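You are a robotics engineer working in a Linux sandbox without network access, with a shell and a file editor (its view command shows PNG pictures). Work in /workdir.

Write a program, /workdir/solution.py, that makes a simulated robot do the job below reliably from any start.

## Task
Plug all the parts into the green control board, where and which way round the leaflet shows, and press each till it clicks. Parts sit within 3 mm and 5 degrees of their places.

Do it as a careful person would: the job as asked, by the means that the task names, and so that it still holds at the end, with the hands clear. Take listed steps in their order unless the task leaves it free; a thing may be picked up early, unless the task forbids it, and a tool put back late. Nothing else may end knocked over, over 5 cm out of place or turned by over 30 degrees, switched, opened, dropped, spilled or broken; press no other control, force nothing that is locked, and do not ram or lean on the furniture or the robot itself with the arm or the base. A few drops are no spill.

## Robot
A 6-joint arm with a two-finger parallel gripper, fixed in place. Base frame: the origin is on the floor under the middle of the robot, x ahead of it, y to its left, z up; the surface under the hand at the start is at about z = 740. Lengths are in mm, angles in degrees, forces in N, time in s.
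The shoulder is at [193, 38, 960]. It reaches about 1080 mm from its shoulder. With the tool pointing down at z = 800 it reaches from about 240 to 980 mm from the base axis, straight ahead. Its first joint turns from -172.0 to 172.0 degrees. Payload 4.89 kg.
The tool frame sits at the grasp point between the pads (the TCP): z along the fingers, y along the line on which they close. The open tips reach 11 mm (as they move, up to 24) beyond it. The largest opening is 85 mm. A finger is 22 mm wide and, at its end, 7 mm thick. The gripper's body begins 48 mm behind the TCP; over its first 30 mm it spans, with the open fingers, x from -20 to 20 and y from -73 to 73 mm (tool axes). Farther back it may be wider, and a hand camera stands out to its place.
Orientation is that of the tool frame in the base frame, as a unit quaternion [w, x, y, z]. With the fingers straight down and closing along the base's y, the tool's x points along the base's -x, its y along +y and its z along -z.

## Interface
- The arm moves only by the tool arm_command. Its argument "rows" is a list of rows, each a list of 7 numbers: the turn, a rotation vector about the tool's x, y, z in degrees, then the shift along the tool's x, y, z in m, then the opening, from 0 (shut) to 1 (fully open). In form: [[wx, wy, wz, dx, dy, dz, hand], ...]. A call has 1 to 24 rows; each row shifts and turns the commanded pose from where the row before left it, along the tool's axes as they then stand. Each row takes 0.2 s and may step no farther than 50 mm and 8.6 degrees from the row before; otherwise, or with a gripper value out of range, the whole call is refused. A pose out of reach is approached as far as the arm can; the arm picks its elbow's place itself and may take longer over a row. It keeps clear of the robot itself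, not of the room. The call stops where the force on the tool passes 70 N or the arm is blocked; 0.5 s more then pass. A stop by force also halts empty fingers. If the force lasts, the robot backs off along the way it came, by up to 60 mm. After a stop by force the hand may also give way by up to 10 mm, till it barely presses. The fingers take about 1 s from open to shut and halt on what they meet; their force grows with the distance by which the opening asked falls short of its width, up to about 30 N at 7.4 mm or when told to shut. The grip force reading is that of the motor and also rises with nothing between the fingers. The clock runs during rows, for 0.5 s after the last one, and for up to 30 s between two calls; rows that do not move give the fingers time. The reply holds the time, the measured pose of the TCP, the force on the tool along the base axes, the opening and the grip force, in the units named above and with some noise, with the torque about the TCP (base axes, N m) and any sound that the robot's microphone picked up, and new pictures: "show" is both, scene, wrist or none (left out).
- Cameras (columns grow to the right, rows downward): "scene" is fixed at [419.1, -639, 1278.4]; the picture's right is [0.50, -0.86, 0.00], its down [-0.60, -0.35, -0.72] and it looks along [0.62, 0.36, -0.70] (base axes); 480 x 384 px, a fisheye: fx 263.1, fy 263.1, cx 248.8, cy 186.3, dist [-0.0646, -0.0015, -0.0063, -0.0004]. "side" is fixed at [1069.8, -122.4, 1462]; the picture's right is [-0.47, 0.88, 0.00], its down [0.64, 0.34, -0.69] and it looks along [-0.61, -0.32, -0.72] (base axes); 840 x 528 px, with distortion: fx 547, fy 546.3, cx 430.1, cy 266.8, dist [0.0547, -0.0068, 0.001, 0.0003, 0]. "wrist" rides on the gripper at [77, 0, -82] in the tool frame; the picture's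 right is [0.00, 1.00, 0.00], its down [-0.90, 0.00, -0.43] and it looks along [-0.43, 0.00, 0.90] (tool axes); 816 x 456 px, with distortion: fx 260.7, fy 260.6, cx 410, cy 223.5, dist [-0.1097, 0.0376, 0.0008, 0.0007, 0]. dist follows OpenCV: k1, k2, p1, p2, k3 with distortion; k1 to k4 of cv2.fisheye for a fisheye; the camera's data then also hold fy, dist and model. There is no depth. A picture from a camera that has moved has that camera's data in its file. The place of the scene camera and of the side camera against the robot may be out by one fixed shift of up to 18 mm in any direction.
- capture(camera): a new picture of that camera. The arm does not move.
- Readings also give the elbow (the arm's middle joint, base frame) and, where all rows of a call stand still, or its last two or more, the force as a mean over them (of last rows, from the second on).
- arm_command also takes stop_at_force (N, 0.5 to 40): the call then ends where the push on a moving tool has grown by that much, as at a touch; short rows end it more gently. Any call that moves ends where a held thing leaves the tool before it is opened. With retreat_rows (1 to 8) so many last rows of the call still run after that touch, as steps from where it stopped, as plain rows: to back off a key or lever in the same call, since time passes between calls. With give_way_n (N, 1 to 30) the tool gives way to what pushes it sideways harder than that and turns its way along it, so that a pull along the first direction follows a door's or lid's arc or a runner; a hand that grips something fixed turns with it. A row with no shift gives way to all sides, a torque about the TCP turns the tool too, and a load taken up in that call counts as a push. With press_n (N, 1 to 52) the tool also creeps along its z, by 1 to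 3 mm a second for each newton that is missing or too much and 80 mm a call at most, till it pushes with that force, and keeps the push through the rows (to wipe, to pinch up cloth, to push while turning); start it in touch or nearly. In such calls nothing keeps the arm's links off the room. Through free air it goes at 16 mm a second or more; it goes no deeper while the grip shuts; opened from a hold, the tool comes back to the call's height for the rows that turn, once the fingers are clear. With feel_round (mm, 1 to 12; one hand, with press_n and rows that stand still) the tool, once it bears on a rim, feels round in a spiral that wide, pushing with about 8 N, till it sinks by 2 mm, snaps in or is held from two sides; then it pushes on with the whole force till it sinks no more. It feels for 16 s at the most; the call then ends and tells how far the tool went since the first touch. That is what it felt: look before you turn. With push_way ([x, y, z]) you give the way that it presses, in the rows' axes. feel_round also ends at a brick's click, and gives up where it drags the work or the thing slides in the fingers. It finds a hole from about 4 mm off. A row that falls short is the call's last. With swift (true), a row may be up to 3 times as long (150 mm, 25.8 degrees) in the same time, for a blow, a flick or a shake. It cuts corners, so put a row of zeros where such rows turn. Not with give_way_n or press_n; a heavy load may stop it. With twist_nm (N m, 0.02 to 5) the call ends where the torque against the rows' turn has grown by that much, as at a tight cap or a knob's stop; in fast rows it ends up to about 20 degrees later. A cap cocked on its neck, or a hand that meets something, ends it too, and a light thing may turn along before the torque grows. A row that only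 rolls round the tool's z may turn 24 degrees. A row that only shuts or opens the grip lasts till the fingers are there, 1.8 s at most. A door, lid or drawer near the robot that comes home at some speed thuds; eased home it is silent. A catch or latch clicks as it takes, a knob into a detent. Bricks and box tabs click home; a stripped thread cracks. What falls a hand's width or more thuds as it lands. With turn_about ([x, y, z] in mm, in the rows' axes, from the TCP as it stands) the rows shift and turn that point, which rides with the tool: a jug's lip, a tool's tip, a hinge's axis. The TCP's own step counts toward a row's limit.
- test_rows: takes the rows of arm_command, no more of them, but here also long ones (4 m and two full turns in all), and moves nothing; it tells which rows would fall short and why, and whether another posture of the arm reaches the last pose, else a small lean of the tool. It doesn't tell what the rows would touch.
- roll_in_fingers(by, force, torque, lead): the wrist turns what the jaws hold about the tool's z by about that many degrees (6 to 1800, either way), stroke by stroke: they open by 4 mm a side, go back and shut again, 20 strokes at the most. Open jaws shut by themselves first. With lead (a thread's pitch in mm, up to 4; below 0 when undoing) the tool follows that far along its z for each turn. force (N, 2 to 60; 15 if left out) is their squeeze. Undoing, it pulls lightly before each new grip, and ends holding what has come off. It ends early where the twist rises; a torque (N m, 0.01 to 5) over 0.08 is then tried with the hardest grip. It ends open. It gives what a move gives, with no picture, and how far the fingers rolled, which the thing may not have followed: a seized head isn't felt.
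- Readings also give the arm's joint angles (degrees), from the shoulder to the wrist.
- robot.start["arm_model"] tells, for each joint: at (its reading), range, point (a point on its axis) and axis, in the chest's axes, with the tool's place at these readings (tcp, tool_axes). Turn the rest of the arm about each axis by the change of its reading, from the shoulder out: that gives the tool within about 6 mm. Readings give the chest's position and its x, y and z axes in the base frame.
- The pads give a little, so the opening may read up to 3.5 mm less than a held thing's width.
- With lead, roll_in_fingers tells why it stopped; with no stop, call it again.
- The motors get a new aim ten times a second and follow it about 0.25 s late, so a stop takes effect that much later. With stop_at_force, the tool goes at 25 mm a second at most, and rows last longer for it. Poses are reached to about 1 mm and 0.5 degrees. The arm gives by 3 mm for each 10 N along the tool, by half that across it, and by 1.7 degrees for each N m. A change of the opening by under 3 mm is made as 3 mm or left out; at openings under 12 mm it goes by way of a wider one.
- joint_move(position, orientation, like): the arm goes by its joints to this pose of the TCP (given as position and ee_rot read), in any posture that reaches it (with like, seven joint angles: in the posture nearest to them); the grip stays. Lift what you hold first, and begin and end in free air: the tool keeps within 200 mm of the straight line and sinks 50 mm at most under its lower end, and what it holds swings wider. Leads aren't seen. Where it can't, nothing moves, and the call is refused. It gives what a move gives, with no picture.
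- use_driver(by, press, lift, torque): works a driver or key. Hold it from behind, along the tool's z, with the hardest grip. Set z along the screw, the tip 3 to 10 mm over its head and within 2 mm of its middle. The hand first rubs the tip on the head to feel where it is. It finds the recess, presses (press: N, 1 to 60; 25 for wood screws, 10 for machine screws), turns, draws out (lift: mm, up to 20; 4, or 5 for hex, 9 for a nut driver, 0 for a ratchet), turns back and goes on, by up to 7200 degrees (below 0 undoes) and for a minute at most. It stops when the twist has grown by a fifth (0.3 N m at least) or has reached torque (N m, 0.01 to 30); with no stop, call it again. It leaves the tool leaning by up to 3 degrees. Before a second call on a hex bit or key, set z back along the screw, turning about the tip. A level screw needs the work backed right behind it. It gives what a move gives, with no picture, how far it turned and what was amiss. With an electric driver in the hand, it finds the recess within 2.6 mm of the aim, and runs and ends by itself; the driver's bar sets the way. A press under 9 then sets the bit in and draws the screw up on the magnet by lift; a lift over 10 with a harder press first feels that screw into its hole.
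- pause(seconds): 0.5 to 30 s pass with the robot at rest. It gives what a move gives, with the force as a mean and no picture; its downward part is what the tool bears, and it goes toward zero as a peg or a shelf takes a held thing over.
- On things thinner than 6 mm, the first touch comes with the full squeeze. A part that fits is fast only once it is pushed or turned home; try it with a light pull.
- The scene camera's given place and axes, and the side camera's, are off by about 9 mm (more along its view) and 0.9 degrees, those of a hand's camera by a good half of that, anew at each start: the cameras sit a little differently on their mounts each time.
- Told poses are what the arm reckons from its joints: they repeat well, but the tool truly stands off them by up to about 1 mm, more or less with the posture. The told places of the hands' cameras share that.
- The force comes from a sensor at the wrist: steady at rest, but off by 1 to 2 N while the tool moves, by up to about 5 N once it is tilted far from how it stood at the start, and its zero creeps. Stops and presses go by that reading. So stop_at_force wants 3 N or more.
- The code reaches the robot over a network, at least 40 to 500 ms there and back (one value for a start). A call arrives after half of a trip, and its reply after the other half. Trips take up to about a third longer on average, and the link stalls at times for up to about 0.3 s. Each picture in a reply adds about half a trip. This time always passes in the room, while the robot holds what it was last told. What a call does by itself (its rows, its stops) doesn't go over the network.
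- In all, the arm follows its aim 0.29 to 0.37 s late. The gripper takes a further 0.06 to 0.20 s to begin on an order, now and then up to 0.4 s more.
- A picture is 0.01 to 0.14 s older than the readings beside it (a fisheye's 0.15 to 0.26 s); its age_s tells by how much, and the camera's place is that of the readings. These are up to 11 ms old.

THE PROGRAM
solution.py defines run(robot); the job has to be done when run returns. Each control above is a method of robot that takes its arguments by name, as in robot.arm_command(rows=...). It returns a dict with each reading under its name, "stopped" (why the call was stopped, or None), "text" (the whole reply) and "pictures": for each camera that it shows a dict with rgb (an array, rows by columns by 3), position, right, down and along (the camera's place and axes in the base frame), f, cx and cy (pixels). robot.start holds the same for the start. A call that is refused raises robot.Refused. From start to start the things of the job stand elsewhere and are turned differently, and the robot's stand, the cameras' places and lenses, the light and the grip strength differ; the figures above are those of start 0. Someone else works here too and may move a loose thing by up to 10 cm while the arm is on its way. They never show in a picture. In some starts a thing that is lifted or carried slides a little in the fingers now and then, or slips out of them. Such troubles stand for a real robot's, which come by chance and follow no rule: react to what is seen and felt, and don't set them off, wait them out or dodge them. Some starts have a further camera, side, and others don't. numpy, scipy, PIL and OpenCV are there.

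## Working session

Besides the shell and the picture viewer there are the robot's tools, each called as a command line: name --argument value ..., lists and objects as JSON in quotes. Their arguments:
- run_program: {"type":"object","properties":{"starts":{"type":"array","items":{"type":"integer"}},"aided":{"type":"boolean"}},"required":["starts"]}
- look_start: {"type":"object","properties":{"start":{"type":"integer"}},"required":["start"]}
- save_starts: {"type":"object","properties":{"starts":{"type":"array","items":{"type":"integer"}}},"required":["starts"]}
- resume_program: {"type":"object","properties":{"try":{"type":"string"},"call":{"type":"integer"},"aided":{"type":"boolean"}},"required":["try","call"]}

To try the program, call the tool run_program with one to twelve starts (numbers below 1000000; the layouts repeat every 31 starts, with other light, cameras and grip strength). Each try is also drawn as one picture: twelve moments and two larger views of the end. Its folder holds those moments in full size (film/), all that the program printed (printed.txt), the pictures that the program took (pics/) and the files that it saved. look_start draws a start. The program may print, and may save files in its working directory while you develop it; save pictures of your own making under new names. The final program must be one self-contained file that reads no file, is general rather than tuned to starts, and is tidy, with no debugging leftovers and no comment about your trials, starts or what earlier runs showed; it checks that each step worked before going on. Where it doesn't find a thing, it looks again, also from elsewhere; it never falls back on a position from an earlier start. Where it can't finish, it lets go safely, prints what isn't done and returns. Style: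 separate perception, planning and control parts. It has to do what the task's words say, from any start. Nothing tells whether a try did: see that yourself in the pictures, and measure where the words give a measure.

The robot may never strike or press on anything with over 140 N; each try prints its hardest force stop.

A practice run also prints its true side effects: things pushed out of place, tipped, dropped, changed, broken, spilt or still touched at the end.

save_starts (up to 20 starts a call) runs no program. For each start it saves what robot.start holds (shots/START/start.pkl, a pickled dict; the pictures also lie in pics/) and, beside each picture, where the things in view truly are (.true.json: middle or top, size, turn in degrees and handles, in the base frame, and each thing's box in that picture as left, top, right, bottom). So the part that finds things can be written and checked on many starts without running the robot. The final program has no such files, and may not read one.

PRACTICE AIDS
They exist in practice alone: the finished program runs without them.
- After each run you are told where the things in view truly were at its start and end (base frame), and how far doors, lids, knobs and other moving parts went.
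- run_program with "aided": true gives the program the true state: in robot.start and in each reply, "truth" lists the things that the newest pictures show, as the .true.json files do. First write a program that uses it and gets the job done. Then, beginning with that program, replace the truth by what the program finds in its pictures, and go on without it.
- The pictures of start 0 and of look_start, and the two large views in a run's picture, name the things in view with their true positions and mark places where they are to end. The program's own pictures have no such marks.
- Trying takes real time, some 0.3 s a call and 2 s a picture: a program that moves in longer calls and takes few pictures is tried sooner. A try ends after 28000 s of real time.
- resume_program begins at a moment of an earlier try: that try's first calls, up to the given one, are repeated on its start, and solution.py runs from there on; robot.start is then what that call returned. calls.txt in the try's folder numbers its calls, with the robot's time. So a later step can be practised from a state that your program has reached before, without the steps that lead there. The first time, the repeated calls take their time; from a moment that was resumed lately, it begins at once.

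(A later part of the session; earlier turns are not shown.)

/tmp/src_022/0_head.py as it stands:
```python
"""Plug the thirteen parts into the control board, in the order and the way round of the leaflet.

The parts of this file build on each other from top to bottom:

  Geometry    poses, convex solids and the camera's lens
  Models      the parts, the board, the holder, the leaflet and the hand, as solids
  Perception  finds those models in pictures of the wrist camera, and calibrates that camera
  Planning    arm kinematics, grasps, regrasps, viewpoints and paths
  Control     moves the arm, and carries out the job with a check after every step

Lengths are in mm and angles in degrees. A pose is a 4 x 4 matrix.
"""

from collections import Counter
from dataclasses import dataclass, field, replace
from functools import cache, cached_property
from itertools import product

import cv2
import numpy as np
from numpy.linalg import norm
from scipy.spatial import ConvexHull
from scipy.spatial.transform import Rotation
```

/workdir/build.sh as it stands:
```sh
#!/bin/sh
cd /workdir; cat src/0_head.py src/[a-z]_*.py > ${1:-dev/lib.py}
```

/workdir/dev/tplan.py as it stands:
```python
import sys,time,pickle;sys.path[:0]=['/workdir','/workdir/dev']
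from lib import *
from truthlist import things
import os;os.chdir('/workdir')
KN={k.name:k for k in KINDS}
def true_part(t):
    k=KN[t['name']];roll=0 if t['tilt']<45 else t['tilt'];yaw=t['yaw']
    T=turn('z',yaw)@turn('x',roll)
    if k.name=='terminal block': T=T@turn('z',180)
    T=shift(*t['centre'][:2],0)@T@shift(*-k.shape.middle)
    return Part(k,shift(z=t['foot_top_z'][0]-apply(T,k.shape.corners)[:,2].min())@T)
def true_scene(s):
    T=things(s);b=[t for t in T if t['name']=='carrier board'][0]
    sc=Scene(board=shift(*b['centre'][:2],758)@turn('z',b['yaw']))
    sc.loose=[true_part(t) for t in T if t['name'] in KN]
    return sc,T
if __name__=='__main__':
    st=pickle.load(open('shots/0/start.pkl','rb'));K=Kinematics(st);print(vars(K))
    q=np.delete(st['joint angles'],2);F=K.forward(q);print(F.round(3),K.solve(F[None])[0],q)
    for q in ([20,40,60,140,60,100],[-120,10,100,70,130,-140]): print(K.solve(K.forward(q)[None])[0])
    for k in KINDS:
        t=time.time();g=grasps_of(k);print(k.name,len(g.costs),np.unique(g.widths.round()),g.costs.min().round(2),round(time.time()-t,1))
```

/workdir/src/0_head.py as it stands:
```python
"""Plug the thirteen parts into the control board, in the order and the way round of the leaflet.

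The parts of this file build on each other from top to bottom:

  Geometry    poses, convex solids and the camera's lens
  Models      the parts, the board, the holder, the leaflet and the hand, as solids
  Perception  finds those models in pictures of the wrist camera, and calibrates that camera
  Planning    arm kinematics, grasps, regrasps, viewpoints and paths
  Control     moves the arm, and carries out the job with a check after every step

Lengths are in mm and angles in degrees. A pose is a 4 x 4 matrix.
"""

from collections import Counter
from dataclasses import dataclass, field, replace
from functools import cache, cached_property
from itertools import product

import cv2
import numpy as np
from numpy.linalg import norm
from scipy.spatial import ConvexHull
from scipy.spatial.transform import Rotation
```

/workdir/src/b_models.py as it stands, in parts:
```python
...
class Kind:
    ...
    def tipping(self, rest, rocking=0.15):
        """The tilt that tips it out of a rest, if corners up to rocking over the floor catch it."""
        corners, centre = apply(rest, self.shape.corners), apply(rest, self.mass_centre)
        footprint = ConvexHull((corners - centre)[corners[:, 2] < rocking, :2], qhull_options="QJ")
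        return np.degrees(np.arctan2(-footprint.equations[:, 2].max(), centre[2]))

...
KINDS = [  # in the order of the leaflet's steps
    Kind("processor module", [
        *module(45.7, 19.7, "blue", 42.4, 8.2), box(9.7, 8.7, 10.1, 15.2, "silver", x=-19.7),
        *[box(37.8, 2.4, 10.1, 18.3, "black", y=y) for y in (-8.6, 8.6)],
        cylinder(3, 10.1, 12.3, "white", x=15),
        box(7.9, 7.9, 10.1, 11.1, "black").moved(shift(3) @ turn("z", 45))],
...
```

```bash
cd /workdir && sed -n 1,400p src/e_control.py
```

```text
# ======================================================================================
# Control: the arm, looking round, and the job itself
# ======================================================================================

MAX_ROWS = 24
TOUCH_FORCE = 4.0                    # ends a careful move
GUIDE_FORCE = 10.0                   # lets a part find its way into a socket
PRESS_FORCES = (20.0, 32.0)          # tried in turn until the part clicks
HANDLINGS = 12                       # of one part, before it is given up
NEIGHBOURHOOD = 70.0                 # of a part, in which others can be in the fingers' way


class Trouble(Exception):
    """A step didn't work out. The message tells what was seen or felt."""


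class Lost(Trouble):
    """A part is nowhere to be seen."""


@dataclass
class Hold:
    """The part in the hand."""

    kind: Kind
    grasp: Grasps
    imprint: Imprint = None          # None once it isn't known how the part sits in the fingers

    @property
    def in_tool(self):
        return inverse(self.grasp.tools[0])

    @in_tool.setter
    def in_tool(self, at):
        self.grasp.tools[0] = inverse(at)

    @property
    def width(self):
        return self.grasp.widths[0]


class Arm:
    """Turns poses into the robot's rows, and keeps track of the hand and of what it holds."""

    def __init__(self, robot, scene):
        self.robot, self.scene, self.reading = robot, scene, robot.start
        self.kinematics = Kinematics(robot.start)
        self.offset = np.zeros(3)        # of the place that the pictures tell from the one read
        self.alignments = 0
        self.aim = self.tool             # where the rows so far have sent the hand
        self.command = FULL_OPENING
        self.hold = None
        self.slipped_at = None           # where the hand was when it last lost a part
        self.clicks = 0

    @property
    def tool(self):
        w, x, y, z = self.reading["ee_rot"]
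        return pose(Rotation.from_quat((x, y, z, w)).as_matrix(), self.reading["position"] + self.offset)

    @property
    def opening(self):
        return float(np.clip(self.reading["grip_width"], 0, FULL_OPENING))

    def follow(self, tools, **options):
        """Send the hand through the poses, one row each. False if it was stopped on the way."""
        steps = [untwist(inverse(last) @ tool) for last, tool in zip([self.aim, *tools], tools)]
        rows = [[*step[:3].tolist(), *(step[3:] / 1000).tolist(), self.command / FULL_OPENING]
                for step in steps]
        for first in range(0, len(rows), MAX_ROWS):
            try:
                self.reading = self.robot.arm_command(rows=rows[first:first + MAX_ROWS], **options)
            except self.robot.Refused as refusal:
                raise Trouble(f"a move was refused: {refusal}") from refusal
            self.clicks += any(sound in str(self.reading.get("heard")) for sound in ("snap", "click"))
            stopped = self.reading["stopped"]
            self.aim = self.tool if stopped or "press_n" in options else tools[:first + MAX_ROWS][-1]
            if self.hold is not None and (self.opening < 2 or "left the tool" in str(stopped)):
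                self.hold, self.slipped_at = None, self.tool[:3, 3]
                raise Trouble("the part has slipped out of the fingers")
            if stopped:
                return False
        return True

    @staticmethod
    def line(start, goal, step):
        distance, angle = gap(start, goal)
        count = max(1, int(np.ceil(max(distance / step, angle / 7))))
        return [blend(start, goal, (index + 1) / count) for index in range(count)]

    def move(self, goal, step=15.0):
        """Go straight to a pose in free air."""
        if not self.follow(self.line(self.aim, goal, step)):
            raise Trouble(f"the arm was stopped: {self.reading['stopped']}")

    def creep(self, goal, step=4.0):
        """Go straight toward a pose until the hand touches something. How far it stayed short."""
        arrived = self.follow(self.line(self.aim, goal, step), stop_at_force=TOUCH_FORCE)
        return 0.0 if arrived else gap(self.aim, goal)[0]

    def correct(self, tolerance):
        """Make up for the distance by which the hand has missed its aim."""
        goal = self.aim
        for _ in range(3):
            if max(gap(self.tool, goal)) < tolerance:
                return
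            self.aim = blend(goal, self.tool, 0.7 if max(gap(self.tool, goal)) < 1 else 1.0)
            self.move(goal)
        if max(gap(self.tool, goal)) > 3:
            raise Trouble("the arm falls short of its aim")

    def navigator(self):
        load = np.zeros((0, 3))
        if self.hold is not None:
            load = apply(self.hold.in_tool, self.hold.kind.shape.corners)
        return Navigator(self.kinematics, self.scene, max(self.opening, self.command), load)

    def travel(self, goal):
        """Go to a pose in free air, over and round the obstacles."""
        route = self.navigator().route(self.aim, goal)
        if route is None:
            raise Trouble("there is no free way for the arm")
        step = 40.0 if self.hold is None else 28.0
        tools = self.line(self.aim, route[0], 15) + [route[0]] if gap(self.aim, route[0])[0] > 1 else []
        for tool, following in zip(route, route[1:]):
            distance, angle = gap(tools[-1] if tools else self.aim, following)
            if distance > step or angle > 8:
                tools.append(tool)
        tools += [route[-1]] * 2 + self.line(route[-1], goal, 15)
        if not self.follow(tools):
            raise Trouble(f"the arm was stopped: {self.reading['stopped']}")
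        self.correct(1.5)

    def set_opening(self, opening):
        self.command = float(np.clip(opening, 0, FULL_OPENING))
        self.follow([self.aim] * 2)

    def touch_down(self, depth):
        """Lower the fingertips until they touch. Their height then, or None if nothing was there."""
        if self.follow(self.line(self.aim, shift(z=-depth) @ self.aim, 0.6), stop_at_force=TOUCH_FORCE):
            return None
        return lowest_tip(self.tool, self.opening)

    def press(self, force, feel=0.0):
        """Push straight down with this force, first feeling round for a hole if asked to."""
        options = {"feel_round": feel} if feel else {}
        way = (self.aim[:3, :3].T @ -UP).tolist()
        self.follow([self.aim] * (2 if feel else 6), press_n=force, push_way=way, **options)

    def press_home(self):
        """Push ever harder until it clicks, then ease off. Whether it did click."""
        before = self.clicks
        for force in PRESS_FORCES:
            if self.clicks == before:
                self.press(force)
        self.press(1.0)
        return self.clicks > before

    def resists_pull(self):
        """Whether the held part stays put under a light pull."""
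        start = self.aim
        self.move(shift(z=3) @ start, 1)
        risen = (self.tool - start)[2, 3]
        self.move(start, 1)
        return risen < 1

    def picture(self):
        """A picture of the wrist camera, taken at rest."""
        self.follow([self.aim], show="wrist")
        return self.reading["pictures"]["wrist"]

    def align(self, told):
        """Bring the readings into line with the tool's place as the newest picture tells it."""
        self.alignments += 1
        change = (told - self.tool)[:3, 3] / self.alignments
        self.offset, self.aim = self.offset + change, shift(*change) @ self.aim


class Scout:
    """Takes the wrist camera round, and keeps the scene up to date with what it shows."""

    def __init__(self, arm, scene):
        self.arm, self.scene, self.camera = arm, scene, Camera()

    def view(self):
        view = self.camera.view(self.arm.picture(), self.arm.opening, self.scene)
        self.arm.align(view.tool)
        return view

    def things_in(self, view):
        """The things of the scene, with the part in the hand."""
        hold = self.arm.hold
        return self.scene.things() + ([(hold.kind.shape, view.tool @ hold.in_tool)] if hold else [])

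    def look_at(self, target, distance, earlier=(), axis=(0, 0, 0)):
        if self.arm.hold is None:
            self.arm.command = FULL_OPENING
        tool = self.arm.navigator().viewpoint(target, distance, self.arm.aim, earlier, axis)
        if tool is None:
            raise Trouble(f"the camera can't be brought to see {np.round(target)}")
        self.arm.travel(tool)
        return self.view()

    # ---- the workplace ----

    def survey(self):
        """Find the board, the leaflet, the holder and the parts, and calibrate the camera."""
        scene = self.scene
        views = self.find_workplace()
        for distance in (180, 180, 180, 180, 150, 150, 150):
            views.append(self.look_at(scene.board[:3, 3], distance, views[2:]))
            scene.board, agreeing = register_board(views[2:], scene.board, 14, scene.things(), True)
        if agreeing < 20:
            raise Trouble("the board's print can't be read")
        note("calibrated", agreeing, untwist(self.camera.correction), scene.board[:3, 3])
        scene.home, scene.leaflet = scene.board[:3, 3].copy(), find_leaflet(views, scene)[1]
        scene.edges = find_bench_edges(views, scene)
        self.place_holder(views)
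        self.search([kind for kind in KINDS for _ in kind.seats], scene.bench[:3, 3], views)
        scene.clutter, scene.bench_points = find_clutter(views, scene), find_bench_points(scene)

    def find_workplace(self):
        """Find the board and its leaflet from high above. Returns the last two views."""
        scene, base = self.scene, self.arm.kinematics.base
        pictures = self.arm.robot.start["pictures"]
        fixed = [Camera().view(picture, None) for name, picture in pictures.items() if name != "wrist"]
        sighted = sorted((found for view in fixed for found in find_boards([view], base, 1000)[:2]),
                         key=lambda found: -found[0])
        ring = [turn("z", bearing) @ shift(700, 0, BENCH_HEIGHT + BOARD_HEIGHT)
                for bearing in (0, -30, -60, 30, 60, -90, 90)]
        for scene.board in [at for score, at in sighted if score > 0.5] + ring:
            views = []
            for _ in range(4):
                try:
                    views.append(self.look_at(scene.board[:3, 3], 400, views))
                except Trouble:
                    break
                score, board = find_boards(views, scene.board[:3, 3], 260)[0]
                if score < 0.55:
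                    break
                scene.board = board
                fit, leaflet = find_leaflet(views, scene)
                if len(views) > 1 and fit > 0.42:
                    scene.leaflet = leaflet
                    return views[-2:]
        raise Trouble("the board and its leaflet weren't found")

    def check_board(self, view):
        """Update the board's pose from a close view. Whether the view shows it where it was."""
        scene = self.scene
        board, agreeing = register_board([view], scene.board, 4, self.things_in(view))
        note("board", untwist(inverse(scene.board) @ board)[2:], agreeing)
        if agreeing:
            scene.board = board
        return agreeing > 0

    def refind_board(self):
        """Look for the board from above, near where it was."""
        scene, views = self.scene, []
        for distance in (200, 260, 330, 330):
            views.append(self.look_at(scene.board[:3, 3], distance, views))
            for board in (scene.board, find_boards(views, scene.board[:3, 3], 130)[0][1]):
                board[2, 3] = scene.board[2, 3]
                board, agreeing = register_board(views, board, 12, [])
                note("refind", untwist(inverse(scene.board) @ board)[2:], agreeing)
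                if agreeing >= 3:
                    scene.board = board
                    return
        raise Trouble("the board isn't where it was")

    def inspect(self):
        """Look over the board, and strike off the parts that aren't seen in their sockets."""
        scene, views = self.scene, []
        self.refind_board()
        for _ in range(3):
            views.append(self.look_at(scene.board[:3, 3], 180, views))
        for kind, seat in list(scene.seated):
            others = replace(scene, seated=[entry for entry in scene.seated if entry != (kind, seat)])
            verdict = judge(kind, scene.board @ shift(*seat), views, others, others.things())
            note("inspect", kind.name, verdict)
            if verdict.evidence < 0 and verdict.outline < 0.3:
                scene.seated = others.seated

    def place_holder(self, views):
        score, holder = find_holder(views, self.scene)
        self.scene.holder = None
        if score > 0.25:
            close = best_views(views, holder[:3, 3], 4)
            self.scene.holder = refine(HOLDER, holder, close, (0.1, 0.1, 5, 8, 8, 0.3), self.scene.things())

    def check_holder(self, view):
        """Whether the holder is where it was, as far as the view tells; else it is looked for."""
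        scene = self.scene
        if scene.holder is None:
            return False
        support, _, count = outline_support(HOLDER, scene.holder, view, self.things_in(view))
        if count < 180 or support > 0.42 or view.resolution(scene.holder[:3, 3]) < 1:
            return True
        views = []
        for distance in (330, 260, 260):
            views.append(self.look_at(scene.holder[:3, 3], distance, views))
        note("holder", support, count, scene.holder[:3, 3])
        self.place_holder(views)
        note("holder now", None if scene.holder is None else scene.holder[:3, 3])
        return False

    # ---- loose parts ----

    def search(self, wanted, near, views):
        """Look round, adding to the views, until the scene holds the wanted parts. Whether it does."""
        scene = self.scene
        grid = apply(scene.leaflet, list(product(range(-360, 361, 120), range(-480, 1, 110), [0])))
        grid, spots, visited = grid[scene.is_open(grid)], [], []
        for view in views:
            spots += self.take_stock(view, views, wanted)
        while scene.lacking(wanted) and len(visited) < 30:
            grid = [point for point in grid
                    if not any(view.resolution(point) > 0.8 and view.shows(point, 60) > 0.7 for view in views)]
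            leads = [(strength - norm(point - near) / 1200, point)
                     for strength, point in spots + [(0.42, point) for point in grid]
                     if not self.explained(point) and all(norm(point - other) > 25 for other in visited)]
            if not leads:
                break
            _, target = max(leads, key=lambda lead: lead[0])
            visited.append(target)
            try:
                views.append(self.look_at(target, 190, best_views(views, target, 2)))
            except Trouble:
                continue
            spots += self.take_stock(views[-1], views, wanted)
        return not scene.lacking(wanted)

    def explained(self, point):
        return any(norm(part.middle - point) < part.kind.shape.radius for part in self.scene.loose)

    def take_stock(self, view, views, wanted, around=None):
        """Add the parts that a view newly shows to the scene. Returns the other spots in it."""
        scene, doubtful = self.scene, []
        for strength, point in find_spots(view, scene):
            if self.explained(point) or around is not None and norm(point - around) > NEIGHBOURHOOD:
                continue
            part = None
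            if view.resolution(point) > 0.85 and view in best_views(views, point, 2):
                part = identify(point, views, scene.unfitted, scene)
                missing = scene.lacking(wanted)
                if 0 < len(missing) < 3 and (part is None or not part.verdict.convincing):
                    part = identify(point, views, missing, scene, any_tilt=True)
            if part is None or not part.verdict.convincing:
                doubtful.append((strength, point))
            elif part.verdict.witnesses < 2 and part.verdict.quality < 0.4:
                doubtful.append((strength + 0.1, point))
            else:
                note("found", part.kind.name, part.middle, part.verdict)
                self.admit(part)
        return doubtful

    def admit(self, part):
        """Add a part to the scene. Of two that would take up the same room, the likelier stays."""
        scene = self.scene
        rivals = [other for other in scene.loose if overlap(part, other) > 0.12]
        scene.loose = [other for other in scene.loose if other not in rivals]
        rivals = [polish(fit_part(other.kind, other.pose, part.views, scene, scene.things()), scene, scene.things())
                  for other in [part, *rivals]] if rivals else [part]
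        scene.loose.append(likeliest(rivals))

    def find(self, kind):
        """The loose parts of a kind, one after the other, each just seen where it lies."""
        scene, views = self.scene, []
        near, self.arm.slipped_at = self.arm.slipped_at, None
        wanted = [kind] * len(scene.free_seats(kind))
        for attempt in range(5):
            if scene.lacking(wanted):
                views = self.seek(wanted, self.arm.tool[:3, 3] if near is None else near, views[-8:])
            seen = False
            known = [part for part in scene.loose if part.kind is kind]
            for part in sorted(known, key=lambda part: -part.verdict.quality if part.verdict else -1):
                if part in scene.loose:
                    views = []
                    found = self.study(part, views)
                    if found is not None and found.kind is kind:
                        seen = True
                        yield found
                    elif near is None:
                        near = part.middle
            if seen:
                return
            if attempt == 1:
                for part in list(scene.loose):
                    if part in scene.loose:
                        self.study(part, [])

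    def seek(self, wanted, near, views):
        """Search for missing parts, beginning near a point. Returns the views with the new ones.

        If they aren't seen, they may hide in their own sockets or pockets: these are to be studied.
        """
        scene, kind = self.scene, wanted[0]
        near = np.r_[near[:2], scene.bench[2, 3]]
```

```bash
cd /workdir && sed -n 400,760p src/e_control.py
```

```text
        near = np.r_[near[:2], scene.bench[2, 3]]
        views = [*views, self.look_at(near, 230, views)]
        if not self.check_board(views[-1]):
            self.refind_board()
        if not self.search(wanted, near, views):
            scene.loose += [Part(kind, at) for at in scene.sockets(kind) + scene.pockets(kind)]
        return views

    def study(self, part, views):
        """Look at a part afresh from several sides, and replace it by what lies there, if any."""
        scene = self.scene
        views.append(self.look_at(part.middle, 145))
        self.check_holder(views[-1])
        scene.loose = [other for other in scene.loose if other is part or norm(other.middle - part.middle)
                       > 0.75 * (other.kind.shape.radius + part.kind.shape.radius)]
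        things, best = scene.things(part), part
        for kinds, any_tilt in (([part.kind], False), ([part.kind], True), (scene.unfitted, False)):
            ends = best.pose[:3, 2] * (1, 1, 0) * best.kind.dotted_end
            views.append(self.look_at(part.middle, 145, views, ends))
            any_tilt |= len(kinds) == 1 and not lies_flat(part.kind, part.pose, scene)
            rivals = [fit_part(part.kind, part.pose, views[-3:], scene, things),
                      identify(part.middle, views[-3:], kinds, scene, part, any_tilt)]
            best = polish(likeliest(rivals), scene, things)
            note("study", best.kind.name, best.verdict, "up", best.pose[2, :3], "moved", gap(best.pose, part.pose)[0], dot_agreement(best.kind, best.pose, best.views))
            sure = not best.kind.dotted_end or dot_agreement(best.kind, best.pose, best.views) > 0.5
            if sure and best.verdict.quality > 0.3 or best.verdict.evidence < 50:
                break
        scene.loose.remove(part)
        if best.verdict.convincing:
            scene.loose.append(best)
            self.review(best, views)
        return best if best in scene.loose else None

    def review(self, part, views):
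        """Bring a part's neighbours up to date with the views of it."""
        scene = self.scene
        for other in [other for other in scene.loose if 0 < norm(other.middle - part.middle) < NEIGHBOURHOOD]:
            showing = best_views(views, other.middle, 2)
            if showing and judge(other.kind, other.pose, showing, scene, scene.things(other)).evidence < 50:
                note("gone", other.kind.name, other.middle)
                scene.loose.remove(other)
        for view in views[-2:]:
            self.take_stock(view, views, [], part.middle)

    def confirm(self, part):
        """See, from just over it, that a part still lies there, and exactly where."""
        view, things = self.view(), self.scene.things(part)
        views = [view] if lies_flat(part.kind, part.pose, self.scene) else [view, *part.views]
        at = settle(part.kind, part.pose, views, self.scene, things, (3, 2, 1.5))
        verdict = judge(part.kind, at, [view], self.scene, things)
        note("confirm", untwist(inverse(part.pose) @ at), verdict)
        if verdict.outline < 0.25 or max(gap(at, part.pose)) > 5:
            raise Trouble("the part isn't where it was seen")
        part.pose = at

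    def check_hold(self, view):
        """Update the held part's pose in the hand. How far it has slid since the last check."""
        hold = self.arm.hold
        at, agreement = hold.imprint.locate(view)
        corners = hold.kind.shape.corners
        slid = norm(apply(at, corners) - apply(hold.in_tool, corners), axis=1).max()
        note("in hand", untwist(at @ inverse(hold.in_tool))[1], apply(at, hold.kind.shape.middle) - apply(hold.in_tool, hold.kind.shape.middle), agreement, "down", view.tool[2, :3] * -1)
        if agreement < 0.25:
            hold.imprint = None
            raise Trouble("the part has turned in the fingers")
        if slid > 0.7:
            hold.in_tool = at
        return slid


class Fitter:
    """Carries out the job, part by part."""

    def __init__(self, robot):
        self.scene = Scene()
        self.arm = Arm(robot, self.scene)
        self.scout = Scout(self.arm, self.scene)

    def planner(self, kind, without=None):
        return Planner(self.arm.kinematics, self.scene, kind, without)

    def do_job(self):
        """Fit all the parts in the leaflet's order, and check them."""
        for attempt in range(3):
            try:
                self.scout.survey()
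                break
            except Trouble as trouble:
                print(f"While looking round: {trouble}")
        else:
            return
        for _ in range(2):
            for kind in KINDS:
                while self.scene.free_seats(kind) and self.arm.hold is None and self.fit(kind):
                    pass
            try:
                self.scout.inspect()
            except Trouble as trouble:
                print(f"While checking the board: {trouble}")
            if not self.scene.unfitted:
                break

    def fit(self, kind):
        """Bring one more part of this kind into a socket. Whether that worked."""
        before = len(self.scene.seated)
        for _ in range(HANDLINGS):
            try:
                self.handle(kind)
            except Trouble as trouble:
                print(f"{kind.name}: {trouble}")
                self.free_hand()
                if isinstance(trouble, Lost) or self.arm.hold is not None:
                    return False
            if len(self.scene.seated) > before:
                self.scene.tried.clear()
                return True
        return False

    def handle(self, kind):
        """Pick a part up once, and take it to its socket or to a place for a better grasp."""
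        part = None
        for part in self.scout.find(kind):
            seat = self.scene.seat_under(kind, part.pose)
            if seat is not None:
                return self.press_with_fingertips(part, seat)
            planner = self.planner(kind, part)
            plan = planner.plan_pick(part, planner.sockets())
            if plan is not None:
                return self.carry(part, *plan)
        if part is None:
            raise Lost("it wasn't found")
        self.make_room(part)

    def make_room(self, part):
        """For a part that can't be grasped: move a part that is in the way, or else push it free."""
        scene = self.scene
        alone = Planner(self.arm.kinematics, replace(scene, loose=[]), part.kind)
        places = np.array([part.middle, *[socket.pose[:3, 3] for socket in alone.sockets()]])
        distances = {other: norm(places - other.middle, axis=1).min() for other in scene.loose}
        if alone.plan_pick(part, alone.sockets()) is not None:
            for other in sorted(distances, key=distances.get):
                if other is not part and other in scene.loose and distances[other] < 130:
                    other = self.scout.study(other, [])
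                    planner = other and self.planner(other.kind, other)
                    plan = other and planner.plan_pick(other, planner.rests_at(planner.free_spots(avoid=part.middle)))
                    if plan:
                        return self.carry(other, *plan)
        self.nudge(part)

    def nudge(self, part):
        """Push a part into the open with the shut fingertips."""
        arm = self.arm
        stroke = self.planner(part.kind, part).plan_nudge(part)
        if stroke is None:
            raise Trouble("there is no way to grasp it")
        start, end = stroke
        note("nudge", part.middle, start[:3, 3], end[:3, 3], lowest_tip(start, 0))
        arm.command = 0.0
        arm.travel(hover_over(start))
        self.scout.confirm(part)
        if arm.creep(start) < 1.5:
            pushed = max(NUDGE - arm.creep(end, 3), 0)
            part.pose = shift(*pushed * unit((end - start)[:3, 3])) @ part.pose
            arm.move(blend(arm.aim, start, 0.1), 3)
        arm.move(hover_over(arm.aim), 6)
        self.scout.refind_board()

    def carry(self, part, grasp, tool, station):
        note("plan", part.kind.name, station.role, grasp.widths, grasp.costs, grasp.press_costs, "lean", angle_between(tool[:3, 2], -UP),
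             "then", angle_between((station.pose @ grasp.tools[0])[:3, 2], -UP), "tips", lowest_tip(tool, grasp.widths[0]) - self.scene.bench[2, 3])
        self.pick(part, grasp, tool)
        if station.role == "socket":
            self.plug_in(station)
        else:
            self.set_down(station)

    # ---- taking a part ----

    def pick(self, part, grasp, tool):
        arm, scene, width = self.arm, self.scene, grasp.widths[0]
        from_part = inverse(part.pose) @ tool
        arm.command = open_width(width, "source")
        arm.travel(hover_over(tool))
        self.scout.confirm(part)
        tool = part.pose @ from_part
        scene.tried.append(tool)
        arm.move(hover_over(tool, 24))
        arm.correct(0.5)
        if arm.creep(hover_over(tool, 2)) > 1:
            raise Trouble("the fingers met something on the way down")
        room = lowest_tip(tool, width) - scene.bench[2, 3]
        bench = arm.touch_down(4 + room) if room < 2.5 else None
        note("touch", room, None if bench is None else bench - scene.bench[2, 3])
        if bench is not None:
            if bench - scene.bench[2, 3] > 2.5:
                raise Trouble("the fingers stand on something beside the part")
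            tool = shift(z=bench - scene.bench[2, 3]) @ tool
        arm.move(tool)
        arm.correct(0.5)
        arm.set_opening(0)
        note("grip", arm.opening, width, arm.reading["force"], untwist(inverse(tool) @ arm.tool))
        if abs(arm.opening - width) > 2.5:
            raise Trouble(f"the fingers closed to {arm.opening:.1f} mm, not {width:.1f}")
        scene.loose.remove(part)
        hold = arm.hold = Hold(part.kind, grasp)
        hold.in_tool = twist(untwist(inverse(arm.tool) @ tool) * (0, 1, 0, 1, 0, 1)) @ hold.in_tool
        hold.imprint = Imprint(part.kind.shape, hold.in_tool, self.scout.view())
        arm.move(hover_over(tool), 6)

    # ---- setting it somewhere ----

    def arrive(self, station):
        """Bring the held part over a station. Returns its pose there, and the view from above."""
        arm, hold, scene = self.arm, self.arm.hold, self.scene
        on_board = inverse(scene.board) @ station.pose
        for attempt in range(3):
            arm.travel(hover_over(station.pose @ inverse(hold.in_tool)))
            view = self.scout.view()
            slid = self.scout.check_hold(view) if hold.imprint else 0.0
            if station.role == "socket":
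                before = scene.board
                if not self.scout.check_board(view) and attempt == 0:
                    self.scout.refind_board()
                station = replace(station, pose=scene.board @ on_board)
                slid = max(slid, *gap(before, scene.board))
            elif station.role == "pocket":
                before = scene.holder
                if not self.scout.check_holder(view):
                    raise Trouble("the holder has been moved")
                scene.holder = refine(HOLDER, before, [view], (0.1, 0.1, 1, 2, 2, 0.3), self.scout.things_in(view))
                note("holder", untwist(inverse(before) @ scene.holder))
                station = replace(station, pose=scene.holder @ inverse(before) @ station.pose)
            wanted = hover_over(station.pose @ inverse(hold.in_tool))
            if slid > 2.5:
                station = self.planner(hold.kind).plan_put(hold.grasp, [station])
                if station is None:
                    raise Trouble("the part can't be set there as it is now held")
                on_board = inverse(scene.board) @ station.pose
                wanted = hover_over(station.pose @ inverse(hold.in_tool))
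            if max(gap(arm.aim, wanted)) < 15:
                return station.pose @ inverse(hold.in_tool)
        raise Trouble("the part or its place keeps moving")

    def enter(self, tool, entry):
        """Lower the held part into a socket or pocket. Whether it has got past the rim."""
        arm = self.arm
        arm.move(shift(z=entry + 16) @ tool, 8)
        if arm.creep(shift(z=entry + 2.5) @ tool) > 1:
            return False
        arm.correct(0.25)
        arm.creep(shift(z=-3) @ tool, 1.5)
        inside = max(3.0, (arm.tool - tool)[2, 3] - 0.9)
        for feel in (0.0, 3.0):
            if (arm.tool - tool)[2, 3] > inside:
                note("enter", (arm.tool - tool)[:3, 3] @ self.scene.board[:3, :3])
                arm.press(GUIDE_FORCE, feel)
        return (arm.tool - tool)[2, 3] < max(3.5, inside)

    def plug_in(self, station):
        arm, hold = self.arm, self.arm.hold
        on_board = inverse(self.scene.board) @ station.pose
        for attempt in range(3):
            held = hold.in_tool
            tool = self.arrive(replace(station, pose=self.scene.board @ on_board))
            if attempt and max(gap(held, hold.in_tool)) > 0.5:
                raise Trouble("the part gives way in the fingers")
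            clicks = arm.clicks
            if self.enter(tool, hold.kind.entry) and arm.clicks == clicks:
                arm.press_home()
            note("pressed", hold.kind.name, arm.clicks > clicks, "part in seat frame", untwist(inverse(self.scene.board @ shift(*station.seat)) @ arm.tool @ hold.in_tool @ inverse(pose(on_board[:3, :3]))))
            if arm.clicks > clicks or (arm.tool - tool)[2, 3] < 0.5 and arm.resists_pull():
                self.scene.seated.append((hold.kind, station.seat))
                return self.let_go("socket")
            arm.move(hover_over(arm.aim), 5)
        raise Trouble("the part doesn't go into its socket")

    def set_down(self, station):
        arm, hold = self.arm, self.arm.hold
        tool = self.arrive(station)
        if station.role == "pocket":
            if not self.enter(tool, POCKET_ENTRY):
                raise Trouble("the part doesn't go into the holder")
        else:
            if hold.imprint:
                arm.move(hover_over(tool, 28))
            if not arm.creep(hover_over(tool, 3)):
                arm.creep(hover_over(tool, -4 if hold.imprint else -HOVER), 0.8)
            note("set down", station.role, (arm.tool - tool)[2, 3])
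            if hold.imprint and (arm.tool - tool)[2, 3] > 6:
                hold.imprint = None
                self.scene.clutter = np.vstack([self.scene.clutter, station.pose[:3, 3] + 20 * UP])
                raise Trouble("something is in the way where the part was to be set down")
        self.scene.loose.append(Part(hold.kind, arm.tool @ hold.in_tool))
        self.let_go(station.role)

    def let_go(self, role):
        arm = self.arm
        width, arm.hold = arm.hold.width, None
        arm.set_opening(open_width(width, role))
        arm.move(hover_over(arm.aim, 14), 3)
        arm.move(hover_over(arm.aim, HOVER - 14))

    def press_with_fingertips(self, part, seat):
        """Press home a part that already stands in its socket."""
        arm, scene = self.arm, self.scene
        tool = self.planner(part.kind, part).plan_press(part.pose)
        if tool is None:
            raise Trouble("the fingertips can't reach the part's top")
        arm.command = 0.0
        arm.travel(hover_over(tool))
        self.scout.confirm(part)
        arm.creep(shift(z=-8) @ tool, 2.5)
        clicked = arm.press_home()
        proud = lowest_tip(arm.tool, 0) - scene.board[2, 3] - seat[2] - part.kind.shape.high[2]
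        note("fingertips", clicked, proud)
        arm.move(hover_over(tool), 8)
        if not clicked and proud > 0.7:
            raise Trouble("the part doesn't click")
        scene.loose.remove(part)
        scene.seated.append((part.kind, seat))

    def free_hand(self):
        """After some trouble: rise clear, and set down what the hand holds."""
        arm = self.arm
        for _ in range(4):
            try:
                if arm.hold is None and arm.command == 0 and arm.opening > 2:
                    arm.set_opening(open_width(arm.opening, "source"))
                arm.move(hover_over(arm.aim, max(0, self.scene.bench[2, 3] + 70 - arm.aim[2, 3])), 5)
                if arm.hold is not None:
                    station = self.planner(arm.hold.kind).plan_put_away(arm.hold.grasp)
                    if station is None:
                        raise Trouble("there is nowhere to set the part down")
                    self.set_down(station)
                return
            except Trouble as trouble:
                print(f"While freeing the hand: {trouble}")

    def withdraw(self):
        """Leave the hand empty and open, well over the bench."""
        arm = self.arm
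        try:
            if arm.hold is not None:
                arm.creep(shift(z=self.scene.bench[2, 3] - arm.aim[2, 3]) @ arm.aim)
                self.let_go("bench")
            self.scout.look_at(self.scene.board[:3, 3], 300)
        except Trouble as trouble:
            print(f"While withdrawing: {trouble}")


def run(robot):
    fitter = Fitter(robot)
    fitter.do_job()
    fitter.withdraw()
    missing = [kind.name for kind in KINDS for _ in fitter.scene.free_seats(kind)]
    print(f"Not plugged in: {', '.join(missing)}." if missing else "All the parts are plugged in.")
```

```bash
cd /workdir && cat dev/spy.py dev/m_all.py dev/m_drop.py dev/dbg.py dev/t7.py dev/pr.sh dev/tr.sh; ls runs | tr '\n' ' '
```

```text
# ---------------- development only ----------------
import pickle, time, sys, traceback
np.set_printoptions(precision=2, suppress=True, linewidth=200)
LOG = []
T0 = time.process_time()
class Spy:
    def __init__(s, robot): s._r = robot; s.start = robot.start; s.Refused = robot.Refused; s.n = 0; s.truth = robot.start.get('truth')
    def arm_command(s, **k):
        r = s._r.arm_command(**k); s.n += 1
        if r.get('pictures'): s.truth = r.get('truth')
        opts = {a: b for a, b in k.items() if a not in ('rows', 'push_way')}
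        if (r['stopped'] and 'as was asked' not in r['stopped']) or r.get('heard') or k.get('press_n', 0) > 1:
            print(f"   #{s.n} t{r['time_s']} {opts} heard={r.get('heard')} went={r.get('the tool went since the first touch')} F={r['force']} w={r['grip_width']} :: {str(r['stopped'])[:100]}")
        return r
_view = Scout.view
def view(self):
    pic = {}
    orig = self.arm.picture
    def picture():
        pic['p'] = orig(); return pic['p']
    self.arm.picture = picture
    try: v = _view(self)
    finally: del self.arm.picture
    sc = self.scene; v.n = self.arm.robot.n
    LOG.append(dict(n=v.n, who=[f.name for f in traceback.extract_stack()[-5:-1]], pic={k: x for k, x in pic['p'].items() if k != 'rgb'}, opening=self.arm.opening,
                    correction=self.camera.correction.copy(), gain=self.camera.gain.copy(), board=sc.board, leaflet=sc.leaflet, holder=sc.holder,
                    loose=[(p.kind.name, p.pose) for p in sc.loose], seated=[(k.name, s) for k, s in sc.seated], extra=(sc.edges, sc.clutter, sc.bench_points),
                    hold=None if self.arm.hold is None else (self.arm.hold.kind.name, self.arm.hold.in_tool), truth=self.arm.robot.truth,
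                    offset=self.arm.offset.copy(), miss=untwist(inverse(self.arm.aim) @ self.arm.tool), time=self.arm.reading['time_s']))
    if self.arm.hold is not None and self.arm.robot.truth:
        h = self.arm.hold; mid = apply(v.tool @ h.in_tool, h.kind.shape.middle)
        c = [t for t in self.arm.robot.truth if t['name'] == h.kind.name and 'centre' in t]
        if c:
            t = min(c, key=lambda t: norm(t['centre'] - mid)); T = v.tool @ h.in_tool
            print(f'  v{len(LOG) - 1} TRUE-held d(tool)', (t['centre'] - mid) @ v.tool[:3, :3], 'tilt', t.get('tilt'), f'vs {angle_between(T[:3, 2], UP):.1f} yaw', t.get('yaw'), f'vs {heading(T[:3, 0]):.1f}')
    return v
Scout.view = view
def dump(scene=None):
    import resource; print('mem MB', resource.getrusage(resource.RUSAGE_SELF).ru_maxrss // 1024)
    pickle.dump(LOG, open('views.pkl', 'wb'))
    print('cpu', round(time.process_time() - T0))
def note(*a):
    def f(x):
        if isinstance(x, Verdict): return f'[ev {x.evidence:.0f} c {x.colour:.2f} o {x.outline:.2f} q {x.quality:.2f} s {x.score:.0f}]'
        if isinstance(x, float): return f'{x:.2f}'
        return str(x)
    print(f'  v{len(LOG) - 1}', *map(f, a))
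_fit = Fitter.fit
def fit(self, kind):
    print('==', kind.name, 'call', self.arm.robot.n, 't', self.arm.reading['time_s'], 'loose', len(self.scene.loose), 'cpu', round(time.process_time() - T0))
    if not _fit(self, kind): raise SystemExit
    return True
Fitter.fit = fit
_run = run
def run(robot):
    try: _run(Spy(robot))
    except SystemExit: print('GAVE UP')
    finally:
        print(' ' * 3000)
        dump(); print('DONE', len(LOG[-1]['seated']))
_fit = Fitter.fit
def fit(self, kind):
    print('==', kind.name, 'call', self.arm.robot.n, 't', self.arm.reading['time_s'], 'loose', len(self.scene.loose), 'cpu', round(time.process_time() - T0))
    if not _fit(self, kind): raise SystemExit
    return True
Fitter.fit = fit
RNG = [None]; DROPPED = set()
_arrive = Fitter.arrive
def arrive(self, station):
    tool = _arrive(self, station); arm = self.arm; rng = RNG[0]
    key = (arm.hold.kind.name, len(self.scene.seated))
    if station.role == 'socket' and key not in DROPPED:
        DROPPED.add(key)
        if rng.random() < 0.4:
            if rng.random() < 0.3:
                h = arm.hold.kind.entry + rng.uniform(3, 25); goal = shift(z=h) @ tool; arm.move(goal, 8); how = f'over socket {h:.0f}'
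            else:
                d = np.r_[rng.uniform(-60, 60, 2), rng.uniform(10, 40)]; how = f'aside {d}'
                arm.travel(shift(*d) @ arm.aim)
            print('DROP', arm.hold.kind.name, how, 'at', apply(inverse(self.scene.board) @ arm.tool @ arm.hold.in_tool, arm.hold.kind.shape.middle), 'call', arm.robot.n)
            width, arm.hold = arm.hold.width, None
            arm.set_opening(width + 14); arm.follow([arm.aim] * 2)
            arm.move(hover_over(arm.aim, 40))
            raise Trouble('dropped on purpose')
    return tool
Fitter.arrive = arrive
_run = run
def run(robot):
    RNG[0] = np.random.default_rng(int(robot.start['pictures']['wrist']['rgb'].sum()))
    try: _run(Spy(robot))
    except SystemExit: print('GAVE UP')
    finally:
        print(' ' * 3000)
        dump(); print('DONE', len(LOG[-1]['seated']))
import sys,time,pickle,os,json;sys.path[:0]=['/workdir','/workdir/dev'];os.chdir('/workdir')
from lib import *
from tplan import true_part,true_scene,KN,things as truth_things
np.set_printoptions(precision=2,suppress=True,linewidth=160)
def crop(view,P,half,n):
    P=np.array(P,float);al=unit(P-view.origin);r=view.pose[:3,0];r=unit(r-al*(r@al));d=np.cross(al,r)
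    g=(np.arange(n)+.5-n/2)*2*half/n;u,v=np.meshgrid(g,g)
    im,seen=view.sample(P+u[...,None]*r+v[...,None]*d);im[~seen]*=(1,.6,.6)
    im=((im.clip(0,255)/255.)**.75*255).astype(np.uint8)
    def to(Q):
        e=Q-view.origin;e=e/(e@al)[:,None]*norm(P-view.origin)
        return np.c_[e@r,e@d]*n/2/half+n/2-.5
    return im,to
def overlay(view,shape,T,half=None,n=236,things=(),text=''):
    im,to=crop(view,apply(T,shape.middle),half or shape.radius*1.25,n)
    tr=trace_outline(shape,T,view,1.5,things);P,w=tr.points,tr.weights
    for q,ww in zip(to(apply(T,P)),w): cv2.circle(im,(int(q[0]*16),int(q[1]*16)),15,(int(255*(1-ww)),int(255*ww),int(255*ww)),-1,cv2.LINE_AA,4)
    for i,t in enumerate(text.split('\n')): cv2.putText(im,t,(3,12+13*i),0,.4,(255,255,0),1,cv2.LINE_AA)
    return im
def sheet(ims,cols=8,name='pics/m.png'):
    ims=list(ims)+[ims[0]*0]*(-len(ims)%cols)
    cv2.imwrite(name,np.vstack([np.hstack(ims[i:i+cols]) for i in range(0,len(ims),cols)])[...,::-1])
import glob
def load(run):
    d=glob.glob(f'runs/{run}*')[0];L=pickle.load(open(d+'/views.pkl','rb'));files=sorted(glob.glob(d+'/pics/*_wrist.png'),key=lambda f:int(os.path.basename(f).split('_')[0]));files=files[len(files)-len(L):]
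    cam=Camera();cam.correction=L[-1]['correction']
    for e,f in zip(L,files):
        e['pic']['rgb']=cv2.imread(f)[...,::-1].copy();cam.gain=e['gain'];e['view']=cam.view(e['pic'],e['opening']);e['view'].n=e['n']
    return L
def scene_of(e):
    edges,clutter,bench_points=e.get('extra',([],None,None))
    return Scene(edges=edges,clutter=clutter,bench_points=bench_points,board=e['board'],leaflet=e['leaflet'],holder=e['holder'],loose=[Part(KN[n],T) for n,T in e['loose']],seated=[(KN[n],s) for n,s in e['seated']])
from dbg import *
from scipy.spatial import Delaunay
LF=pickle.load(open('dev/leaflets.pkl','rb'))
K=Kinematics(pickle.load(open('shots/0/start.pkl','rb')))
def desc(T): return '%s%2.0f'%('H' if T[2,0]>0 else 'L',angle_between(T[:3,2],-UP))
ONLY=os.environ.get('ONLY')
def scene(s):
    sc,T=true_scene(s);sc.leaflet,sc.holder=LF[s];sc.clutter=np.zeros((0,3))
    hull=Delaunay(np.vstack([[p.middle[:2] for p in sc.loose],apply(sc.board,BOARD.corners)[:,:2]]))
    g=apply(sc.bench,np.array(list(product(range(-400,401,20),range(-400,401,20),[0]))));sc.bench_points=g[hull.find_simplex(g[:,:2])>=0]
    return sc
if __name__=='__main__':
  for s in map(int,sys.argv[1:]):
    t0=time.time();sc=scene(s)
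    out=[];cur=shift(400,0,1050)@turn('y',180)
    for k in KINDS:
        for _ in k.seats:
            cands=[p for p in sc.loose if p.kind is k]
            if not cands: out.append(k.name[:4]+':absent');continue
            part=cands[0];txt=k.name[:4]+':'
            if ONLY and k.name[:4] not in ONLY: sc.loose.remove(part);sc.seated.append((k,sc.free_seats(k)[0]));continue
            for leg in range(4):
                P=Planner(K,sc,k,part);r=P.plan_pick(part,P.sockets())
                if r is None: txt+='***FAIL(r=%d)'%norm(part.middle[:2]-K.base[:2]);sc.loose.remove(part);sc.seated.append((k,sc.free_seats(k)[0]));break
                g,tool,st=r;put=st.pose@g.tools[0]
                c1=P.costs(tool[None],g.widths,'source')[0];c2=P.options(st,g)[0][0]
                txt+='%s%s>%s%s'%('xyz'[np.abs(g.tools[0][:3,1]).argmax()],desc(tool),desc(put),'' if st.role=='socket' else '['+st.role+']')
                if c1+c2+g.costs[0]>7.5: txt+='(%.1f,%.1f,%.1f)'%(c1,g.costs[0],c2)
                if Navigator(K,sc,g.widths[0]+20).route(cur,hover_over(tool)) is None: txt+='!R1'
                sc.loose.remove(part)
                if Navigator(K,sc,g.widths[0],apply(inverse(g.tools[0]),k.shape.corners)).route(hover_over(tool),hover_over(put)) is None: txt+='!R2'
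                cur=hover_over(put)
                if st.role=='socket': sc.seated.append((k,st.seat));break
                part=Part(k,st.pose);sc.loose.append(part)
            out.append(txt)
    print(s,' '.join(out),round(time.time()-t0),flush=True)
#!/bin/sh
# compact log
sed -e 's/; the commanded pose is now.*//' -e "s/{'press_n': /P/; s/'feel_round': /f/; s/stopped in row [0-9]*: //; s/it sank and bears again, or is held from two sides/sank/" $1 | grep -v "^\.\?\s*$" | cut -c1-170
#!/bin/sh
# troubles only
for r in runs/$1*; do echo "#### $r"; /workdir/dev/pr.sh $r/printed.txt | grep -B${2:-0} "^[a-zA-Z][a-z ]*: \|pressed.*False\|nudge\|pocket\|P32\|f3.0\|thud\|holder now\|gone\|fingertips\|Trace\|Error\|in hand -\?[1-9]\|Not plugged" | cut -c1-160; done
002_start1 004_start0 005_start0 006_start0 007_start0 008_start0 009_start0 010_start1 010_start2 011_start0 012_start0 012_start3 012_start5 012_start8 013_start0 013_start3 013_start5 013_start8 014_start0 014_start1 014_start3 014_start5 015_start0 015_start10 015_start3 015_start5 016_start33 016_start35 016_start37 016_start38 016_start58 016_start59 017_start40 017_start42 017_start43 017_start44 017_start45 017_start46 018_start47 018_start48 018_start49 018_start50 018_start51 018_start52 019_start51 020_start48 020_start51 021_start53 021_start54 021_start55 021_start56 021_start57 021_start60 021_start61 022_start0 022_start1 022_start2 022_start3 022_start5 022_start8 
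```

```bash
cd /workdir && cat dev/t25.py dev/t26.py dev/t27.py; du -sh runs shots
```

```text
from dbg import *
import lib
L=load('022_start2')
k=KN['display module']
P=np.array([594,353,777.])
print(scene_of(L[108]).edges)
for i in range(104,128):
    sc=scene_of(L[i]);v=L[i]['view']
    sp=[(round(float(s),2),(p-P).round()) for s,p in find_spots(v,sc) if norm(p-P)<60]
    print(i,L[i]['who'][-2:],round(v.resolution(P),2),round(v.shows(P,25),2),sp)
sc=scene_of(L[108]);sc.loose=[p for p in sc.loose if p.kind is not k]
views=[L[i]['view'] for i in (108,109,110,117)]
ims=[]
for lv in (21,30):
  for tilt in (False,True):
    lib.levels_under=lambda p,s:[lv]
    t=time.time();p=identify(P,views,[k],sc,any_tilt=tilt)
    print(lv,tilt,p and (p.middle,p.pose[2,:3],p.verdict),time.time()-t)
    if p: ims+=[overlay(v,k.shape,p.pose,things=sc.things()) for v in p.views]
sheet(ims,6)
from dbg import *
L=load('022_start5')
ims=[cv2.resize(L[i]['pic']['rgb'],(816,456)) for i in (101,104,115,116)]
sheet(ims,2)
from dbg import *
L=load('022_start5')
start=pickle.load(open('shots/5/start.pkl','rb'));kin=Kinematics(start)
for i in (104,115):
    e=L[i];sc=scene_of(e);k=KN[e['hold'][0]];tool=shift(z=-HOVER)@e['view'].tool
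    pl=Planner(kin,sc,k)
    print(kin.solve(tool[None])[0],'corners',pl.coarse.clearance(tool[None],body_points(17.),8))
    links=finger(13.)[2:]
    for s in [*links,*PALM]:
        pts=Shape([s],spacing=3).edge_samples[0]
        c=pl.fine.clearances(tool[None],pts,0)[0];print('  ',c.min().round(1),pts[c.argmin()],apply(inverse(sc.board)@tool,pts[c.argmin()]))
print(len(body_points(17.)))
3.0G	runs
136M	shots
```

```bash
cd /workdir && ./build.sh && cat > dev/t28.py <<'EOF'
from dbg import *
for k in KINDS:
    print(k.name,k.mass_centre)
    for r in k.rests:
        print('   up',r[2,:3],'tip',[round(float(k.tipping(r,x)),1) for x in (0.15,0.8,1.0,1.2,1.5)], 'steady' if any(r is s for s,_ in k.steady_rests) else '')
EOF
python3 dev/t28.py
```

```text
processor module [-1.73 -0.13  9.87]
   up [-0.  0. -1.] tip [48.9, 48.9, 48.9, 48.9, 48.9] steady
   up [0. 0. 1.] tip [42.2, 42.2, 42.2, 42.2, 42.2] steady
   up [ 0.    1.   -0.01] tip [8.4, 8.4, 40.7, 40.7, 40.7] 
   up [ 0.   -1.   -0.01] tip [8.2, 8.2, 40.0, 40.0, 40.0] 
motor driver [-2.16 -0.14 12.84]
   up [-0.  0. -1.] tip [32.1, 32.1, 32.1, 32.1, 32.1] steady
   up [ 1.    0.   -0.08] tip [28.5, 28.5, 28.5, 28.5, 28.5] steady
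   up [ 0.    1.   -0.04] tip [28.3, 28.3, 28.3, 42.2, 42.2] steady
   up [0. 0. 1.] tip [28.1, 28.1, 28.1, 28.1, 28.1] steady
   up [ 0.   -1.   -0.04] tip [27.6, 27.6, 27.6, 41.3, 41.3] steady
   up [-0.99  0.   -0.13] tip [9.5, 9.5, 9.5, 10.1, 10.1] 
radio module [-0.63 -0.17 10.7 ]
   up [0. 0. 1.] tip [36.5, 36.5, 36.5, 36.5, 36.5] steady
   up [-0.39  0.   -0.92] tip [24.7, 28.2, 28.2, 29.9, 29.9] 
   up [0. 1. 0.] tip [14.1, 39.9, 39.9, 39.9, 39.9] steady
   up [ 0. -1.  0.] tip [13.6, 38.8, 38.8, 38.8, 38.8] steady
   up [ 0.99  0.   -0.12] tip [9.6, 15.7, 15.7, 15.7, 15.7] 
   up [-0.89  0.   -0.45] tip [5.8, 5.8, 5.8, 5.8, 5.8] 
   up [-0.88 -0.15  0.45] tip [4.3, 8.0, 8.0, 8.0, 8.0] 
relay [ 0.    0.   11.71]
   up [ 0.  0. -1.] tip [35.7, 35.7, 35.7, 35.7, 35.7] steady
   up [0. 1. 0.] tip [33.9, 33.9, 33.9, 51.0, 51.0] steady
   up [0. 0. 1.] tip [29.0, 29.0, 29.0, 29.0, 29.0] steady
   up [1. 0. 0.] tip [28.5, 28.5, 39.0, 39.0, 39.0] steady
terminal block [ 0.    0.   11.36]
   up [ 0.  0. -1.] tip [37.1, 37.1, 37.1, 37.1, 37.1] steady
   up [ 0.    1.   -0.01] tip [26.6, 26.6, 26.6, 26.6, 26.6] steady
   up [0. 0. 1.] tip [17.3, 17.3, 17.3, 17.3, 17.3] steady
   up [1. 0. 0.] tip [17.1, 31.7, 31.7, 31.7, 31.8] steady
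blade fuse [ 0.    0.   12.86]
   up [0. 1. 0.] tip [68.1, 68.1, 68.1, 68.1, 68.1] steady
   up [ 0.  0. -1.] tip [18.9, 18.9, 18.9, 18.9, 18.9] steady
   up [1. 0. 0.] tip [14.0, 14.0, 14.0, 14.0, 14.0] steady
display module [ 0.   -1.77 12.5 ]
   up [-0.  0. -1.] tip [54.6, 64.9, 64.9, 64.9, 64.9] steady
   up [0. 0. 1.] tip [44.6, 44.6, 44.6, 44.6, 44.6] steady
   up [0. 1. 0.] tip [17.1, 24.7, 24.7, 24.7, 24.7] steady
   up [ 0. -1.  0.] tip [13.6, 19.3, 19.3, 19.3, 19.3] steady
   up [-1.    0.   -0.01] tip [11.7, 11.7, 11.7, 11.7, 11.7] steady
   up [ 1.    0.   -0.01] tip [11.7, 11.7, 11.7, 11.7, 11.7] steady
buzzer [-0.    0.    9.64]
   up [-0.  0. -1.] tip [52.2, 52.2, 52.2, 52.2, 52.2] steady
   up [0. 0. 1.] tip [33.9, 33.9, 33.9, 33.9, 33.9] steady
   up [-0.  1.  0.] tip [9.0, 9.0, 21.2, 21.2, 21.2] steady
   up [-0.    0.9   0.43] tip [4.5, 4.5, 4.5, 4.5, 4.5] 
distance sensor [-0.    0.77 17.14]
   up [ 0. -1.  0.] tip [54.9, 54.9, 54.9, 54.9, 54.9] steady
   up [ 0.  1. -0.] tip [40.4, 40.4, 40.4, 40.4, 40.4] steady
   up [ 0.    0.17 -0.99] tip [30.0, 30.5, 30.5, 30.5, 30.5] 
   up [ 0.99  0.12 -0.  ] tip [7.5, 11.5, 11.5, 11.5, 11.5] 
   up [-0.99  0.12 -0.  ] tip [7.5, 11.5, 11.5, 11.5, 11.5] 
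   up [0. 0. 1.] tip [6.5, 6.5, 6.5, 6.5, 6.5] 
speed knob [-0.   -0.    8.38]
   up [0. 0. 1.] tip [48.7, 48.7, 48.7, 48.7, 48.7] steady
   up [-0.  0. -1.] tip [44.6, 44.6, 44.6, 44.6, 48.4] steady
   up [ 0.  1. -0.] tip [9.0, 9.0, 24.7, 24.7, 24.7] steady
```

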